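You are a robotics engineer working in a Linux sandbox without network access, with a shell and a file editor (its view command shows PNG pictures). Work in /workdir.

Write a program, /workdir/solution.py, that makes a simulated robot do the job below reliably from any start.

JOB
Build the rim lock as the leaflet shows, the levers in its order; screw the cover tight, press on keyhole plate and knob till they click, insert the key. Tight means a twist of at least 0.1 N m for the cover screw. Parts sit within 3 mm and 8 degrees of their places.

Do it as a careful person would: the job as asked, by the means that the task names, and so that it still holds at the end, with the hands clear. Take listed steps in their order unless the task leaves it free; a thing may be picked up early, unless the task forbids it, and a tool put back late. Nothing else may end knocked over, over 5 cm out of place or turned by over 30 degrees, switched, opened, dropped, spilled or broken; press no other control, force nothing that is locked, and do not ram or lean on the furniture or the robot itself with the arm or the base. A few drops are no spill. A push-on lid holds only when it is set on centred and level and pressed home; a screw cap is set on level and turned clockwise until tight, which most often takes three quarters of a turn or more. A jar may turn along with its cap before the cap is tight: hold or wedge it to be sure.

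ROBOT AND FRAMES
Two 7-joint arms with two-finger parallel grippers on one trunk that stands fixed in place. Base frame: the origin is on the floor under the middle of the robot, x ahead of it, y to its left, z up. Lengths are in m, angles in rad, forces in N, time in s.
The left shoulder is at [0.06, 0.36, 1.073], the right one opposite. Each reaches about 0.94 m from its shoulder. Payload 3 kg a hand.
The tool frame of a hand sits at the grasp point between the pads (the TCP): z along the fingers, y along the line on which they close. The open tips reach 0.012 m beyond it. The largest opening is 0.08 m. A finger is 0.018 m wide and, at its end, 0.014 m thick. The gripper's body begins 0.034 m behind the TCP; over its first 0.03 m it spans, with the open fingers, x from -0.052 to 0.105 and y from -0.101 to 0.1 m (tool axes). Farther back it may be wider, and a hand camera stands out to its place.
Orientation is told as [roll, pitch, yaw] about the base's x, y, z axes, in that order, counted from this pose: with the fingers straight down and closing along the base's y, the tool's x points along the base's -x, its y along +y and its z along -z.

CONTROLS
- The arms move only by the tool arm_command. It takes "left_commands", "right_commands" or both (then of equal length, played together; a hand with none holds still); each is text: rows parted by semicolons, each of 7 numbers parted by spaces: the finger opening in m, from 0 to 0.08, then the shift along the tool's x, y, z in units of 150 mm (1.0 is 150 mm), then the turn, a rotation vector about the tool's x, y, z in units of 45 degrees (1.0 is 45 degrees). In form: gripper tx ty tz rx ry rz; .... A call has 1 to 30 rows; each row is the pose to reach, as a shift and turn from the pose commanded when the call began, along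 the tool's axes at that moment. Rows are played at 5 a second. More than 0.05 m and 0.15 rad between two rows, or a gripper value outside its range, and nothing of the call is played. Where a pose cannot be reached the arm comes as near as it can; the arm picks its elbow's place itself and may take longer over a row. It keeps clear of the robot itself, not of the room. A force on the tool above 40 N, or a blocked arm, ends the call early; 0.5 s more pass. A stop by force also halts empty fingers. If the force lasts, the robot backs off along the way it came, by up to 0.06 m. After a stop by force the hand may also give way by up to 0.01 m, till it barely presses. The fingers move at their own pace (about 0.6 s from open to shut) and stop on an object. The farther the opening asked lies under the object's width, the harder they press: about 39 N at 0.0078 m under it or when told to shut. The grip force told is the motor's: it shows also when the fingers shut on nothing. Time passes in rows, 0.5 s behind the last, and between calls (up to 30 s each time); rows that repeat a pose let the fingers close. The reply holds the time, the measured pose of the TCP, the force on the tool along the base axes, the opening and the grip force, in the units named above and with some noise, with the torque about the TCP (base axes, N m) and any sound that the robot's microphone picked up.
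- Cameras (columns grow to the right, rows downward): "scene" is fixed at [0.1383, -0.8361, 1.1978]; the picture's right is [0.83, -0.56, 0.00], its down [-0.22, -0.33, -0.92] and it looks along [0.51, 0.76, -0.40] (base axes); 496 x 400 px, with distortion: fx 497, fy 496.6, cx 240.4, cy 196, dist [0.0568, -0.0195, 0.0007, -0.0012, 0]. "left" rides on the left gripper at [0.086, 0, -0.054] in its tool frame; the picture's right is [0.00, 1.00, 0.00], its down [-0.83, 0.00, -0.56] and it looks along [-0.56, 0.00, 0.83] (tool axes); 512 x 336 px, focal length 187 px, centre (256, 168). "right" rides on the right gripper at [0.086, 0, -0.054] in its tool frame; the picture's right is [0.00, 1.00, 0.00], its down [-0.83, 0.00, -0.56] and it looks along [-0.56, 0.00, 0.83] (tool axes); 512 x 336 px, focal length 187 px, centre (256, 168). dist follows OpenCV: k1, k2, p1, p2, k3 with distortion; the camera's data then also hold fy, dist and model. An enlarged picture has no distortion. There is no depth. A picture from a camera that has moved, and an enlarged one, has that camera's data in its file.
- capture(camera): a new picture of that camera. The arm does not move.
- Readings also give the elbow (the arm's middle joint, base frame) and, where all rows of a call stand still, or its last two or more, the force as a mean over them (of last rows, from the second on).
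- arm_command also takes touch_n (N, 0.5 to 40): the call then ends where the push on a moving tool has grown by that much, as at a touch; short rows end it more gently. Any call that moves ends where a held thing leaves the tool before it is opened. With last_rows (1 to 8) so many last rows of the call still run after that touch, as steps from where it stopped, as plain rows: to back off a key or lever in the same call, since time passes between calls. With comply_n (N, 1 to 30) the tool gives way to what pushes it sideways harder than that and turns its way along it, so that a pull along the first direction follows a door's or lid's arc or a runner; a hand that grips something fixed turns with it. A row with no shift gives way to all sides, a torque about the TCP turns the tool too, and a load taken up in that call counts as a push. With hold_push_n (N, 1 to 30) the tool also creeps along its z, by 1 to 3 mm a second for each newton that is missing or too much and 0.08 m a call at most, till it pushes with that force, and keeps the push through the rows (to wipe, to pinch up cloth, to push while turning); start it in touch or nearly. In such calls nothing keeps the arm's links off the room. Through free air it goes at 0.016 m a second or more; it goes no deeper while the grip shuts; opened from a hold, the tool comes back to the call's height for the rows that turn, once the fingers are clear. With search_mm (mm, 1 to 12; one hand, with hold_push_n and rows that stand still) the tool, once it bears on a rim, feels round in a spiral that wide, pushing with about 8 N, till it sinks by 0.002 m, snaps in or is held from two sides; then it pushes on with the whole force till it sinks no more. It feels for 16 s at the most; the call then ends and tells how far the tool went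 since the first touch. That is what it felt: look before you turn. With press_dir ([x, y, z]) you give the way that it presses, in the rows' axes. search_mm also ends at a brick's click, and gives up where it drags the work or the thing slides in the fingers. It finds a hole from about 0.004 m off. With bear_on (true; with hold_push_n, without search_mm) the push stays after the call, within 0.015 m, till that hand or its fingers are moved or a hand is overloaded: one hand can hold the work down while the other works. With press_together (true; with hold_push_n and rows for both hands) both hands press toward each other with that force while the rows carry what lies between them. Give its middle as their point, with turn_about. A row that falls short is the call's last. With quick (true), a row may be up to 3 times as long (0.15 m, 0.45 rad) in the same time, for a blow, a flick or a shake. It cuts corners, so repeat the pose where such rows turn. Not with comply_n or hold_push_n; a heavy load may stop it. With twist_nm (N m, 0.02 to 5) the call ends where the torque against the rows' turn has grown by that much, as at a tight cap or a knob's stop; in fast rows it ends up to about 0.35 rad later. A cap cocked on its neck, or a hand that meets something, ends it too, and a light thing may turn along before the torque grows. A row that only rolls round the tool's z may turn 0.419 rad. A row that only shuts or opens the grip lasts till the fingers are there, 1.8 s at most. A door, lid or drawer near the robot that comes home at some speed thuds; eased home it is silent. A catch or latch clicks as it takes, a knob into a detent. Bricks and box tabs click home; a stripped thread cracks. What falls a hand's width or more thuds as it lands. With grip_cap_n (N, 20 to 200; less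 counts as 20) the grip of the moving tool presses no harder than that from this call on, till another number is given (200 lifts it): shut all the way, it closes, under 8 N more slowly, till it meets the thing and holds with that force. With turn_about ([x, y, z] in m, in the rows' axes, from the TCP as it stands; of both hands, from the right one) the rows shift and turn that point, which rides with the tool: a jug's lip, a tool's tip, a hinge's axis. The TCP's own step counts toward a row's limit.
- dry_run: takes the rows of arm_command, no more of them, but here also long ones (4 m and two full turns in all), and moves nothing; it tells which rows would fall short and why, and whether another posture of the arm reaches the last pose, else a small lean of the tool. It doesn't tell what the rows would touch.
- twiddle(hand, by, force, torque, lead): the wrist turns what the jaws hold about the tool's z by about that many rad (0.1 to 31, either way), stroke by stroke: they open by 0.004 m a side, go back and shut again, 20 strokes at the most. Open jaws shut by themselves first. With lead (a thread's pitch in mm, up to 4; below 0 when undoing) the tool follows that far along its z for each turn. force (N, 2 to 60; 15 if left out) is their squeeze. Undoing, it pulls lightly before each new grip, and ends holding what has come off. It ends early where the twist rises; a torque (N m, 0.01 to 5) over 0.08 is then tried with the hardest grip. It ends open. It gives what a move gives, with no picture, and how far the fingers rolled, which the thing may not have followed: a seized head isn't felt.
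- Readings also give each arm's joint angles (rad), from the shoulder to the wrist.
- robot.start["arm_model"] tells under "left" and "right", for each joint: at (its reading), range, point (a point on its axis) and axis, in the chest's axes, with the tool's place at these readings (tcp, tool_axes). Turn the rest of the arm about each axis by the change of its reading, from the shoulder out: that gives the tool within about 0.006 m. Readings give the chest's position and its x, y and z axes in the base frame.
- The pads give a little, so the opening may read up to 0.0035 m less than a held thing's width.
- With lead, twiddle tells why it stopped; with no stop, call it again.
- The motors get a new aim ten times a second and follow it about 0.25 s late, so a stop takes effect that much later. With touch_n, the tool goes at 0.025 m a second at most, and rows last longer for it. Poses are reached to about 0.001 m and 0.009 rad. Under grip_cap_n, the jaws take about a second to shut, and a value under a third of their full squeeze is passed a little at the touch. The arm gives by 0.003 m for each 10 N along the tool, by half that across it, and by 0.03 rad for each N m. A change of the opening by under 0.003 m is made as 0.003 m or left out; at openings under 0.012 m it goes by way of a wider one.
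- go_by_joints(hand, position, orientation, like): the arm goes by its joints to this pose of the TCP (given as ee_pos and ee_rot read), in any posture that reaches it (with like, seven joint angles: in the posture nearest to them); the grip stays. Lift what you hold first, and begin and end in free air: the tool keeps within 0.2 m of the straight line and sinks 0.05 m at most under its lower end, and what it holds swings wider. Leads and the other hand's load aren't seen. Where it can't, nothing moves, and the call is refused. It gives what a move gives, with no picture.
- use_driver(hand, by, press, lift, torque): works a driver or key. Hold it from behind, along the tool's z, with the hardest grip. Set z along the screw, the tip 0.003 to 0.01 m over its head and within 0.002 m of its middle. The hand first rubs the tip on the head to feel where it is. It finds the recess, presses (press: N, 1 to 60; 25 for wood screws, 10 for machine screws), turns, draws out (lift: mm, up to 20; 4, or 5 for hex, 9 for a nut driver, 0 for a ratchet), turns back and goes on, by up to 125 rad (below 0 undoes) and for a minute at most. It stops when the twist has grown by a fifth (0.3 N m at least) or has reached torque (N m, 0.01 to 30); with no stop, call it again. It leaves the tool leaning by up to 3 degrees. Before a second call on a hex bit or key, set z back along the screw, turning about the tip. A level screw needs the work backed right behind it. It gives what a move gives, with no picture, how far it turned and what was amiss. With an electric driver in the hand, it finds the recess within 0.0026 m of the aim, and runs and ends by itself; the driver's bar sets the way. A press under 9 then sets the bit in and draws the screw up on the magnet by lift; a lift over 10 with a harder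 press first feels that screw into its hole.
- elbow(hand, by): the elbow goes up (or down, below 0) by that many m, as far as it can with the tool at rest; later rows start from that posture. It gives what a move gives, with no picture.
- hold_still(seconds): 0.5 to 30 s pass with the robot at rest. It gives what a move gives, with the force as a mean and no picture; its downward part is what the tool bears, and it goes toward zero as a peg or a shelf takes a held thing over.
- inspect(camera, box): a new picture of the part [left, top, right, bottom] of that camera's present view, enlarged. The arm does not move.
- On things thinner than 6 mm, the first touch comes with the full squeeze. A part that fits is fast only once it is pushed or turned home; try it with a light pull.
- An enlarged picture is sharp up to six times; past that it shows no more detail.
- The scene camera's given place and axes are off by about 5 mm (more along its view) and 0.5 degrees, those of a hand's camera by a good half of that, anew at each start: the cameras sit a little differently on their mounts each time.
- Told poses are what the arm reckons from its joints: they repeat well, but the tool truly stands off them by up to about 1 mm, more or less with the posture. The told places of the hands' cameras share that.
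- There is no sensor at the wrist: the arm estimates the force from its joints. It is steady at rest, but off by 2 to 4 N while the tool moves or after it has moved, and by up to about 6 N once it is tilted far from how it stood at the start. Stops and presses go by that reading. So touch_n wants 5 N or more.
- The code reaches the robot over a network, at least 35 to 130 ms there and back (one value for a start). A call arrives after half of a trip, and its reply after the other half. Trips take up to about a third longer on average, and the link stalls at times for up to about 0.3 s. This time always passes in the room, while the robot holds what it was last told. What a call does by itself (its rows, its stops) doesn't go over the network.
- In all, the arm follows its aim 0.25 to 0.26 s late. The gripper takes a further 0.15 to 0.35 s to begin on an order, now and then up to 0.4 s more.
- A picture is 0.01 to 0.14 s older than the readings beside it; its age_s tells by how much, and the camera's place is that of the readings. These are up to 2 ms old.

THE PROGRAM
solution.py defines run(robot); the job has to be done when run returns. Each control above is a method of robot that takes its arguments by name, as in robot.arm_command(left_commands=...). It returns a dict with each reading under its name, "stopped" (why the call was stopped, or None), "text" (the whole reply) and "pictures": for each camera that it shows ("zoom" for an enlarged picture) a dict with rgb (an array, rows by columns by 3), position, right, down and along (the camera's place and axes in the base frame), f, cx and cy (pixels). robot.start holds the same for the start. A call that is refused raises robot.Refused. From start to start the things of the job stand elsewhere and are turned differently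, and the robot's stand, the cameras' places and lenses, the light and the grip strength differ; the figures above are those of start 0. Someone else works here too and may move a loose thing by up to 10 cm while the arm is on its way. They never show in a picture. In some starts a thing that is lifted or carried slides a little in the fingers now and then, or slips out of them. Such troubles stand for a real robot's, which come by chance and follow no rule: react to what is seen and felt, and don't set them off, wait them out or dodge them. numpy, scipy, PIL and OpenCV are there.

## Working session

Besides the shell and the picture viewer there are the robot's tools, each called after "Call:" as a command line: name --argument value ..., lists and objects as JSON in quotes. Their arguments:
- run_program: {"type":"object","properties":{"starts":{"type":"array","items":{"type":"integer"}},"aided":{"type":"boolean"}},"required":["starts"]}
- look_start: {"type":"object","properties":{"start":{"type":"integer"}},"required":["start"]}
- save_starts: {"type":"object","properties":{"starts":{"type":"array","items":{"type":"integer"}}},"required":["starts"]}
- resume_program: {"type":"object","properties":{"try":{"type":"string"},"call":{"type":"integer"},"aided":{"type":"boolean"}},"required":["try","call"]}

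Start 0 reads:
t: 0.0
left_ee_pos: [0.6625, 0.1691, 0.9846]
left_ee_rot: [0.0, 0.0, 0.0]
left_wrist_force: [0.0, 0.0, 0.0]
left_moment: [0.0, 0.0, 0.0]
left_gripper_width: 0.0801
left_grasp_force: 0.1
left_joint angles: [0.204, 0.339, 0.112, 1.845, -0.045, 0.962, 0.335]
left_elbow: [0.237, 0.3141, 1.344]
right_ee_pos: [0.5109, -0.2982, 1.0479]
right_ee_rot: [0.0, 0.0, 0.0]
right_wrist_force: [0.0, 0.0, 0.0]
right_moment: [0.0, 0.0, 0.0]
right_gripper_width: 0.0801
right_grasp_force: 0.1
right_joint angles: [0.051, -0.25, 0.082, 2.409, 0.024, 0.983, 0.117]
right_elbow: [0.061, -0.3529, 1.4]
chest position: [0.0, -0.0001, 1.0729]
chest axes: [[1.0, 0.0, 0.0], [0.0, 1.0, 0.0], [0.0, 0.0, 1.0]]
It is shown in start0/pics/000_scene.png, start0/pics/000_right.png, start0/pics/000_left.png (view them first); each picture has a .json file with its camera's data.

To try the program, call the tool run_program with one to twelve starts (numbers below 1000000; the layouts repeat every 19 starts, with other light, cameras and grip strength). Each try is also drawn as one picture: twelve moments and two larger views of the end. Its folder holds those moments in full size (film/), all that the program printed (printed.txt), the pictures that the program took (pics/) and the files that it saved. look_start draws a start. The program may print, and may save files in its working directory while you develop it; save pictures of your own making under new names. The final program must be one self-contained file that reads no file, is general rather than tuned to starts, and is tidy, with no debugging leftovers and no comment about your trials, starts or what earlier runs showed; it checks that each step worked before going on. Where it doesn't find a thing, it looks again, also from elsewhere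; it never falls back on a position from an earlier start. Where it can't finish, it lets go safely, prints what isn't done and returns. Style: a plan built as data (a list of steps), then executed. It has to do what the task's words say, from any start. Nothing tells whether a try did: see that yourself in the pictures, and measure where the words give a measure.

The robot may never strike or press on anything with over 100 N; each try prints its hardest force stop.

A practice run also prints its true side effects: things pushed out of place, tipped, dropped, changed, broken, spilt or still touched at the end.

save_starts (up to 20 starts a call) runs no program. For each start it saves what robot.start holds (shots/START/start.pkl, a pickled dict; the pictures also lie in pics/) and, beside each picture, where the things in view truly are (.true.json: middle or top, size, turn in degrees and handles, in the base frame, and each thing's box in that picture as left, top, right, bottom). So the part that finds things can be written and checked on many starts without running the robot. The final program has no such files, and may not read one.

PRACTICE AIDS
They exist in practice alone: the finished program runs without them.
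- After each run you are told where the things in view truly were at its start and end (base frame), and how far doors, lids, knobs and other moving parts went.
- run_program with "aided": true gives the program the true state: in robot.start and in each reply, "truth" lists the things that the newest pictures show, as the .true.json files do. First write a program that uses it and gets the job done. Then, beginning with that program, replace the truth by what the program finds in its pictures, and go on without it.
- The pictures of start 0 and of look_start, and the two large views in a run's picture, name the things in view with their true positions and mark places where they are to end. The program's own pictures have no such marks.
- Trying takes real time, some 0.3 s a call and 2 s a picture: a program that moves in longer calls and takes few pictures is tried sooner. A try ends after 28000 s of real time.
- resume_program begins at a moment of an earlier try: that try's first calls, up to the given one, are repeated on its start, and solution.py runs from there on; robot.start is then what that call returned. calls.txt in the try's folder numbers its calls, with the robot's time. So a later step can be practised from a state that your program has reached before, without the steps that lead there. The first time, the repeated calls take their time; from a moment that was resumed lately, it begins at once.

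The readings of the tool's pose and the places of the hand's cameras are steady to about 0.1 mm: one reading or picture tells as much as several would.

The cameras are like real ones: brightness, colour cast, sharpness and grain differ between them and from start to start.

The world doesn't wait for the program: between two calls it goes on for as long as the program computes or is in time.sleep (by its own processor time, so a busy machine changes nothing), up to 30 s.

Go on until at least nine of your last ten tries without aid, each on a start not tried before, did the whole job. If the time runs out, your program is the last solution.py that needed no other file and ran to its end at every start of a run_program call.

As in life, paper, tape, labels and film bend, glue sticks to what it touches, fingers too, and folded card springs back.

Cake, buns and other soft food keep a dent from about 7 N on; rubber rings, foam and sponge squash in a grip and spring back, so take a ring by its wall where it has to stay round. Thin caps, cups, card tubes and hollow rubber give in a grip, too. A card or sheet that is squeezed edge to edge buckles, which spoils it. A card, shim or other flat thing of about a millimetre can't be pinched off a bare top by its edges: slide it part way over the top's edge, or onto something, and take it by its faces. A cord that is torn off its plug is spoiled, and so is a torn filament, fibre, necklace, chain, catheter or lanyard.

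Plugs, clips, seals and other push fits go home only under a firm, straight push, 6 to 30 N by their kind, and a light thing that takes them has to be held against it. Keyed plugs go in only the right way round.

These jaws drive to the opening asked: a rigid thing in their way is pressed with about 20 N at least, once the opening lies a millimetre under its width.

```bash
cd /workdir; ls -laR . | head -50; for f in start0/pics/*.json; do echo $f; cat $f; echo; done; nproc; free -g; python3 -c "import cv2, scipy, numpy; print(cv2.__version__, scipy.__version__, numpy.__version__)"; pip list 2>/dev/null
```

```text
.:
total 16
drwxr-xr-x  4 agent agent 4096 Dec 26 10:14 .
drwxr-xr-x 22 root  root  4096 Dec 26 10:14 ..
drwxr-xr-x  2 agent agent 4096 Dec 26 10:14 pics
drwxr-xr-x  3 agent agent 4096 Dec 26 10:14 start0

./pics:
total 8
drwxr-xr-x 2 agent agent 4096 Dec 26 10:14 .
drwxr-xr-x 4 agent agent 4096 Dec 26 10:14 ..

./start0:
total 12
drwxr-xr-x 3 agent agent 4096 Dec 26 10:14 .
drwxr-xr-x 4 agent agent 4096 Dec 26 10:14 ..
drwxr-xr-x 2 agent agent 4096 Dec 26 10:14 pics

./start0/pics:
total 792
drwxr-xr-x 2 agent agent   4096 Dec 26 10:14 .
drwxr-xr-x 3 agent agent   4096 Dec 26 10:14 ..
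-rw-r--r-- 1 agent agent    196 Jan  1  1970 000_left.json
-rw-r--r-- 1 agent agent 226539 Jan  1  1970 000_left.png
-rw-r--r-- 1 agent agent    196 Jan  1  1970 000_right.json
-rw-r--r-- 1 agent agent 239811 Jan  1  1970 000_right.png
-rw-r--r-- 1 agent agent    278 Jan  1  1970 000_scene.json
-rw-r--r-- 1 agent agent 315888 Jan  1  1970 000_scene.png
start0/pics/000_left.json
{"position": [0.5764, 0.1686, 1.038], "right": [0.0006, 1.0, -0.0001], "down": [0.8274, -0.0004, 0.5615], "along": [0.5615, -0.0004, -0.8274], "f": 186.7, "cx": 256.0, "cy": 168.0, "age_s": 0.046}
start0/pics/000_right.json
{"position": [0.4248, -0.2976, 1.1015], "right": [-0.0003, 1.0, 0.0003], "down": [0.8273, 0.0001, 0.5617], "along": [0.5617, 0.0004, -0.8273], "f": 186.7, "cx": 256.0, "cy": 168.0, "age_s": 0.028}
start0/pics/000_scene.json
{"position": [0.1383, -0.8361, 1.1978], "right": [0.8296, -0.5583, 0.0], "down": [-0.2209, -0.3282, -0.9184], "along": [0.5128, 0.7619, -0.3957], "f": 497.0, "cx": 240.4, "cy": 196.0, "fy": 496.6, "dist": [0.0568, -0.0195, 0.0007, -0.0012, 0], "model": "radial", "age_s": 0.062}
2
               total        used        free      shared  buff/cache   available
Mem:               3           0           3           0           0           3
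Swap:              0           0           0
4.12.0 1.16.1 2.3.5
```

View /workdir/start0/pics/000_scene.png

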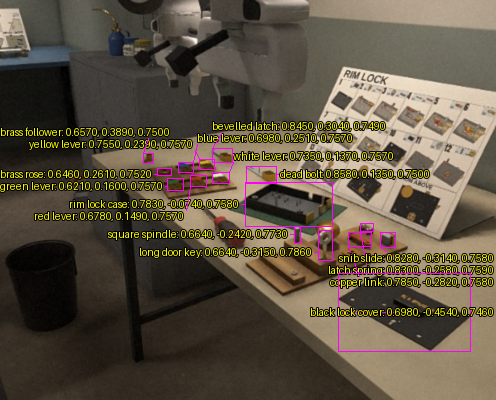

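View /workdir/start0/pics/000_right.png

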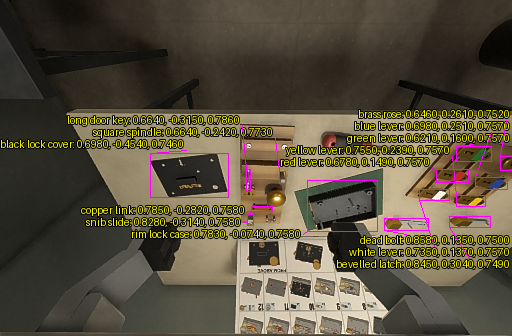

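View /workdir/start0/pics/000_left.png

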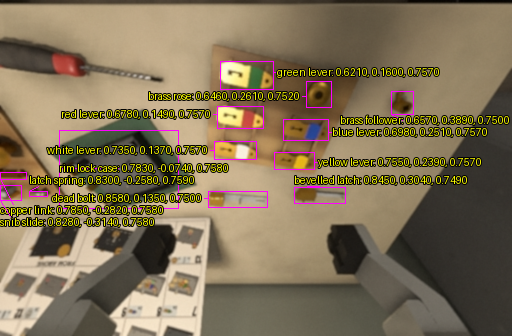

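Call:
save_starts --starts '[0,1,2,3,4,5,6,7,8,9,10,11,12,13,14,15,16,17,18]'

```text
shots/0: start.pkl, pics/000_scene.true.json, pics/000_right.true.json, pics/000_left.true.json
shots/1: start.pkl, pics/000_scene.true.json, pics/000_right.true.json, pics/000_left.true.json
shots/2: start.pkl, pics/000_scene.true.json, pics/000_right.true.json, pics/000_left.true.json
shots/3: start.pkl, pics/000_scene.true.json, pics/000_right.true.json, pics/000_left.true.json
shots/4: start.pkl, pics/000_scene.true.json, pics/000_right.true.json, pics/000_left.true.json
shots/5: start.pkl, pics/000_scene.true.json, pics/000_right.true.json, pics/000_left.true.json
shots/6: start.pkl, pics/000_scene.true.json, pics/000_right.true.json, pics/000_left.true.json
shots/7: start.pkl, pics/000_scene.true.json, pics/000_right.true.json, pics/000_left.true.json
shots/8: start.pkl, pics/000_scene.true.json, pics/000_right.true.json, pics/000_left.true.json
shots/9: start.pkl, pics/000_scene.true.json, pics/000_right.true.json, pics/000_left.true.json
shots/10: start.pkl, pics/000_scene.true.json, pics/000_right.true.json, pics/000_left.true.json
shots/11: start.pkl, pics/000_scene.true.json, pics/000_right.true.json, pics/000_left.true.json
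shots/12: start.pkl, pics/000_scene.true.json, pics/000_right.true.json, pics/000_left.true.json
shots/13: start.pkl, pics/000_scene.true.json, pics/000_right.true.json, pics/000_left.true.json
shots/14: start.pkl, pics/000_scene.true.json, pics/000_right.true.json, pics/000_left.true.json
shots/15: start.pkl, pics/000_scene.true.json, pics/000_right.true.json, pics/000_left.true.json
shots/16: start.pkl, pics/000_scene.true.json, pics/000_right.true.json, pics/000_left.true.json
shots/17: start.pkl, pics/000_scene.true.json, pics/000_right.true.json, pics/000_left.true.json
shots/18: start.pkl, pics/000_scene.true.json, pics/000_right.true.json, pics/000_left.true.json
```

```bash
cd /workdir; ls -R shots/0; cat shots/0/pics/000_right.true.json; echo; cat shots/0/pics/000_scene.true.json; python3 -c "
import pickle
d=pickle.load(open('shots/0/start.pkl','rb'))
for k,v in d.items():
    if k=='pictures':
        for c,p in v.items(): print(c,{a:(b.shape if a=='rgb' else b) for a,b in p.items()})
    else: print(k,':',v)
"
```

```text
shots/0:
pics
start.pkl

shots/0/pics:
000_left.json
000_left.png
000_left.true.json
000_right.json
000_right.png
000_right.true.json
000_scene.json
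000_scene.png
000_scene.true.json
{"time_s": 0.0, "things": [{"name": "rim lock case", "centre": [0.783, -0.074, 0.758], "size": [0.156, 0.112, 0.03], "yaw": -69.0, "tilt": 0, "foot_top_z": [0.743, 0.773], "box": [307, 180, 377, 231]}, {"name": "dead bolt", "centre": [0.858, 0.135, 0.75], "size": [0.12, 0.024, 0.02], "yaw": -96.0, "tilt": 0, "foot_top_z": [0.74, 0.76], "box": [384, 218, 428, 230]}, {"name": "red lever", "centre": [0.678, 0.149, 0.757], "size": [0.07, 0.026, 0.003], "yaw": -101.0, "tilt": 0, "foot_top_z": [0.756, 0.759], "box": [436, 169, 468, 182]}, {"name": "yellow lever", "centre": [0.755, 0.239, 0.757], "size": [0.07, 0.026, 0.003], "yaw": -101.0, "tilt": 0, "foot_top_z": [0.756, 0.759], "box": [456, 195, 485, 206]}, {"name": "green lever", "centre": [0.621, 0.16, 0.757], "size": [0.07, 0.026, 0.003], "yaw": -101.0, "tilt": 0, "foot_top_z": [0.756, 0.759], "box": [456, 146, 491, 161]}, {"name": "blue lever", "centre": [0.698, 0.251, 0.757], "size": [0.07, 0.026, 0.003], "yaw": -101.0, "tilt": 0, "foot_top_z": [0.756, 0.759], "box": [475, 177, 507, 189]}, {"name": "white lever", "centre": [0.735, 0.137, 0.757], "size": [0.07, 0.026, 0.003], "yaw": -101.0, "tilt": 0, "foot_top_z": [0.756, 0.759], "box": [419, 189, 449, 200]}, {"name": "bevelled latch", "centre": [0.845, 0.304, 0.749], "size": [0.103, 0.025, 0.019], "yaw": -95.0, "tilt": 0, "foot_top_z": [0.74, 0.759], "box": [449, 216, 490, 227]}, {"name": "brass follower", "centre": [0.657, 0.389, 0.75], "size": [0.018, 0.029, 0.02], "yaw": -71.0, "tilt": 0, "foot_top_z": [0.74, 0.76]}, {"name": "latch spring", "centre": [0.83, -0.258, 0.759], "size": [0.026, 0.008, 0.008], "yaw": -92.0, "tilt": 0, "foot_top_z": [0.755, 0.763]}, {"name": "copper link", "centre": [0.785, -0.282, 0.758], "size": [0.054,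 0.012, 0.004], "yaw": -92.0, "tilt": 0, "foot_top_z": [0.756, 0.76], "box": [251, 206, 272, 211]}, {"name": "snib slide", "centre": [0.828, -0.314, 0.758], "size": [0.016, 0.02, 0.02], "yaw": -92.0, "tilt": 0, "foot_top_z": [0.748, 0.768], "box": [247, 214, 253, 225]}, {"name": "black lock cover", "centre": [0.698, -0.454, 0.746], "size": [0.156, 0.112, 0.013], "yaw": -82.0, "tilt": 0, "foot_top_z": [0.74, 0.753], "box": [150, 153, 228, 197]}, {"name": "square spindle", "centre": [0.664, -0.242, 0.773], "size": [0.008, 0.008, 0.05], "yaw": -92.0, "tilt": 0, "foot_top_z": [0.748, 0.798], "box": [279, 171, 285, 183]}, {"name": "brass rose", "centre": [0.646, 0.261, 0.752], "size": [0.034, 0.032, 0.009], "yaw": -101.0, "tilt": 0, "foot_top_z": [0.748, 0.757], "box": [500, 156, 512, 170]}, {"name": "long door key", "centre": [0.664, -0.315, 0.786], "size": [0.006, 0.026, 0.076], "yaw": -92.0, "tilt": 3, "foot_top_z": [0.747, 0.825], "box": [246, 169, 250, 191]}]}
{"time_s": 0.0, "things": [{"name": "rim lock case", "centre": [0.783, -0.074, 0.758], "size": [0.156, 0.112, 0.03], "yaw": -69.0, "tilt": 0, "foot_top_z": [0.743, 0.773], "box": [245, 182, 332, 226]}, {"name": "dead bolt", "centre": [0.858, 0.135, 0.75], "size": [0.12, 0.024, 0.02], "yaw": -96.0, "tilt": 0, "foot_top_z": [0.74, 0.76], "box": [246, 166, 276, 183]}, {"name": "red lever", "centre": [0.678, 0.149, 0.757], "size": [0.07, 0.026, 0.003], "yaw": -101.0, "tilt": 0, "foot_top_z": [0.756, 0.759], "box": [190, 175, 206, 186]}, {"name": "yellow lever", "centre": [0.755, 0.239, 0.757], "size": [0.07, 0.026, 0.003], "yaw": -101.0, "tilt": 0, "foot_top_z": [0.756, 0.759], "box": [199, 159, 214, 169]}, {"name": "green lever", "centre": [0.621, 0.16, 0.757], "size": [0.07, 0.026, 0.003], "yaw": -101.0, "tilt": 0, "foot_top_z":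 [0.756, 0.759], "box": [167, 178, 183, 190]}, {"name": "blue lever", "centre": [0.698, 0.251, 0.757], "size": [0.07, 0.026, 0.003], "yaw": -101.0, "tilt": 0, "foot_top_z": [0.756, 0.759], "box": [178, 162, 193, 172]}, {"name": "white lever", "centre": [0.735, 0.137, 0.757], "size": [0.07, 0.026, 0.003], "yaw": -101.0, "tilt": 0, "foot_top_z": [0.756, 0.759], "box": [212, 172, 229, 183]}, {"name": "bevelled latch", "centre": [0.845, 0.304, 0.749], "size": [0.103, 0.025, 0.019], "yaw": -95.0, "tilt": 0, "foot_top_z": [0.74, 0.759], "box": [212, 148, 232, 162]}, {"name": "brass follower", "centre": [0.657, 0.389, 0.75], "size": [0.018, 0.029, 0.02], "yaw": -71.0, "tilt": 0, "foot_top_z": [0.74, 0.76], "box": [143, 153, 153, 163]}, {"name": "latch spring", "centre": [0.83, -0.258, 0.759], "size": [0.026, 0.008, 0.008], "yaw": -92.0, "tilt": 0, "foot_top_z": [0.755, 0.763], "box": [360, 223, 373, 231]}, {"name": "copper link", "centre": [0.785, -0.282, 0.758], "size": [0.054, 0.012, 0.004], "yaw": -92.0, "tilt": 0, "foot_top_z": [0.756, 0.76], "box": [348, 232, 371, 246]}, {"name": "snib slide", "centre": [0.828, -0.314, 0.758], "size": [0.016, 0.02, 0.02], "yaw": -92.0, "tilt": 0, "foot_top_z": [0.748, 0.768], "box": [380, 232, 395, 247]}, {"name": "black lock cover", "centre": [0.698, -0.454, 0.746], "size": [0.156, 0.112, 0.013], "yaw": -82.0, "tilt": 0, "foot_top_z": [0.74, 0.753], "box": [338, 273, 470, 351]}, {"name": "square spindle", "centre": [0.664, -0.242, 0.773], "size": [0.008, 0.008, 0.05], "yaw": -92.0, "tilt": 0, "foot_top_z": [0.748, 0.798], "box": [294, 226, 300, 243]}, {"name": "brass rose", "centre": [0.646, 0.261, 0.752], "size": [0.034, 0.032, 0.009], "yaw": -101.0, "tilt": 0, "foot_top_z": [0.748, 0.757], "box": [157, 168, 171, 175]}, {"name": "long door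 key", "centre": [0.664, -0.315, 0.786], "size": [0.006, 0.026, 0.076], "yaw": -92.0, "tilt": 3, "foot_top_z": [0.747, 0.825], "box": [318, 230, 332, 260]}]}stopped : None
text : t: 0.0
left_ee_pos: [0.6625, 0.1691, 0.9846]
left_ee_rot: [0.0, 0.0, 0.0]
left_wrist_force: [0.0, 0.0, 0.0]
left_moment: [0.0, 0.0, 0.0]
left_gripper_width: 0.0801
left_grasp_force: 0.1
left_joint angles: [0.204, 0.339, 0.112, 1.845, -0.045, 0.962, 0.335]
left_elbow: [0.237, 0.3141, 1.344]
right_ee_pos: [0.5109, -0.2982, 1.0479]
right_ee_rot: [0.0, 0.0, 0.0]
right_wrist_force: [0.0, 0.0, 0.0]
right_moment: [0.0, 0.0, 0.0]
right_gripper_width: 0.0801
right_grasp_force: 0.1
right_joint angles: [0.051, -0.25, 0.082, 2.409, 0.024, 0.983, 0.117]
right_elbow: [0.061, -0.3529, 1.4]
chest position: [0.0, -0.0001, 1.0729]
chest axes: [[1.0, 0.0, 0.0], [0.0, 1.0, 0.0], [0.0, 0.0, 1.0]]
t : 0.0
left_ee_pos : [0.6625, 0.1691, 0.9846]
left_ee_rot : [0.0, 0.0, 0.0]
left_wrist_force : [0.0, 0.0, 0.0]
left_moment : [0.0, 0.0, 0.0]
left_gripper_width : 0.0801
left_grasp_force : 0.1
left_joint angles : [0.204, 0.339, 0.112, 1.845, -0.045, 0.962, 0.335]
left_elbow : [0.237, 0.3141, 1.344]
right_ee_pos : [0.5109, -0.2982, 1.0479]
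right_ee_rot : [0.0, 0.0, 0.0]
right_wrist_force : [0.0, 0.0, 0.0]
right_moment : [0.0, 0.0, 0.0]
right_gripper_width : 0.0801
right_grasp_force : 0.1
right_joint angles : [0.051, -0.25, 0.082, 2.409, 0.024, 0.983, 0.117]
right_elbow : [0.061, -0.3529, 1.4]
chest position : [0.0, -0.0001, 1.0729]
chest axes : [[1.0, 0.0, 0.0], [0.0, 1.0, 0.0], [0.0, 0.0, 1.0]]
scene {'position': array([ 0.1383, -0.8361,  1.1978]), 'right': array([ 0.8296, -0.5583,  0.    ]), 'down': array([-0.2209, -0.3282, -0.9184]), 'along': array([ 0.5128,  0.7619, -0.3957]), 'f': 497.0, 'cx': 240.4, 'cy': 196.0, 'fy': 496.6, 'dist': array([ 0.0568, -0.0195,  0.0007, -0.0012,  0.    ]), 'model': 'radial', 'age_s': 0.062, 'rgb': (400, 496, 3)}
right {'position': array([ 0.4248, -0.2976,  1.1015]), 'right': array([-3.e-04,  1.e+00,  3.e-04]), 'down': array([8.273e-01, 1.000e-04, 5.617e-01]), 'along': array([ 5.617e-01,  4.000e-04, -8.273e-01]), 'f': 186.7, 'cx': 256.0, 'cy': 168.0, 'age_s': 0.028, 'rgb': (336, 512, 3)}
left {'position': array([0.5764, 0.1686, 1.038 ]), 'right': array([ 6.e-04,  1.e+00, -1.e-04]), 'down': array([ 8.274e-01, -4.000e-04,  5.615e-01]), 'along': array([ 5.615e-01, -4.000e-04, -8.274e-01]), 'f': 186.7, 'cx': 256.0, 'cy': 168.0, 'age_s': 0.046, 'rgb': (336, 512, 3)}
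arm_model : {'left': {'at': [0.20403, 0.33807, 0.11222, 1.84446, -0.04485, 0.96168, 0.33493], 'range': [[-2.86234, 2.86234], [-1.72788, 1.72788], [-2.86234, 2.86234], [0.10472, 3.03687], [-2.86234, 2.86234], [-0.57596, 3.12414], [-3.64774, 2.07694]], 'point': [[0.06, 0.36, 0.0], [0.06, 0.36, 0.0], [0.1626, 0.3388, 0.2981], [0.2365, 0.314, 0.2709], [0.5796, 0.1982, 0.1187], [0.5796, 0.1982, 0.1187], [0.6626, 0.1692, 0.0117]], 'axis': [[0.0, 0.0, -1.0], [0.2026, 0.9793, 0.0], [-0.3248, 0.0672, -0.9434], [0.3048, 0.9517, -0.0371], [-0.7742, 0.2703, 0.5723], [0.3293, 0.9442, -0.0004], [0.0004, 0.0003, 1.0]], 'slides': [False, False, False, False, False, False, False], 'tcp': [0.6626, 0.1692, -0.0883], 'tool_axes': [[-1.0, 0.0006, 0.0004], [0.0006, 1.0, -0.0003], [-0.0004, -0.0003, -1.0]]}, 'right': {'at': [0.05149, -0.24993, 0.08186, 2.40925, 0.02443, 0.98192, 0.11694], 'range': [[-2.86234, 2.86234], [-1.72788, 1.72788], [-2.86234, 2.86234], [0.10472, 3.03687], [-2.86234, 2.86234], [-0.57596, 3.12414], [-3.64774, 2.07694]], 'point': [[0.06, -0.36, 0.0], [0.06, -0.36, 0.0], [-0.0181, -0.364, 0.3062], [0.0611, -0.3532, 0.3265], [0.4235, -0.3085, 0.1818], [0.4235, -0.3085, 0.1818], [0.5109, -0.2982, 0.0748]], 'axis': [[0.0, 0.0, 1.0], [-0.0514, 0.9987, 0.0], [-0.2471, -0.0127, 0.9689], [-0.1304, 0.9913, -0.0202], [0.8258, 0.0973, -0.5555], [-0.1169, 0.9931, 0.0001], [-0.0001, 0.0001, -1.0]], 'slides': [False, False, False, False, False, False, False], 'tcp': [0.5109, -0.2982, -0.0252], 'tool_axes': [[-1.0, -0.0002, 0.0001], [-0.0002, 1.0, 0.0001], [-0.0001, 0.0001, -1.0]]}}
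```

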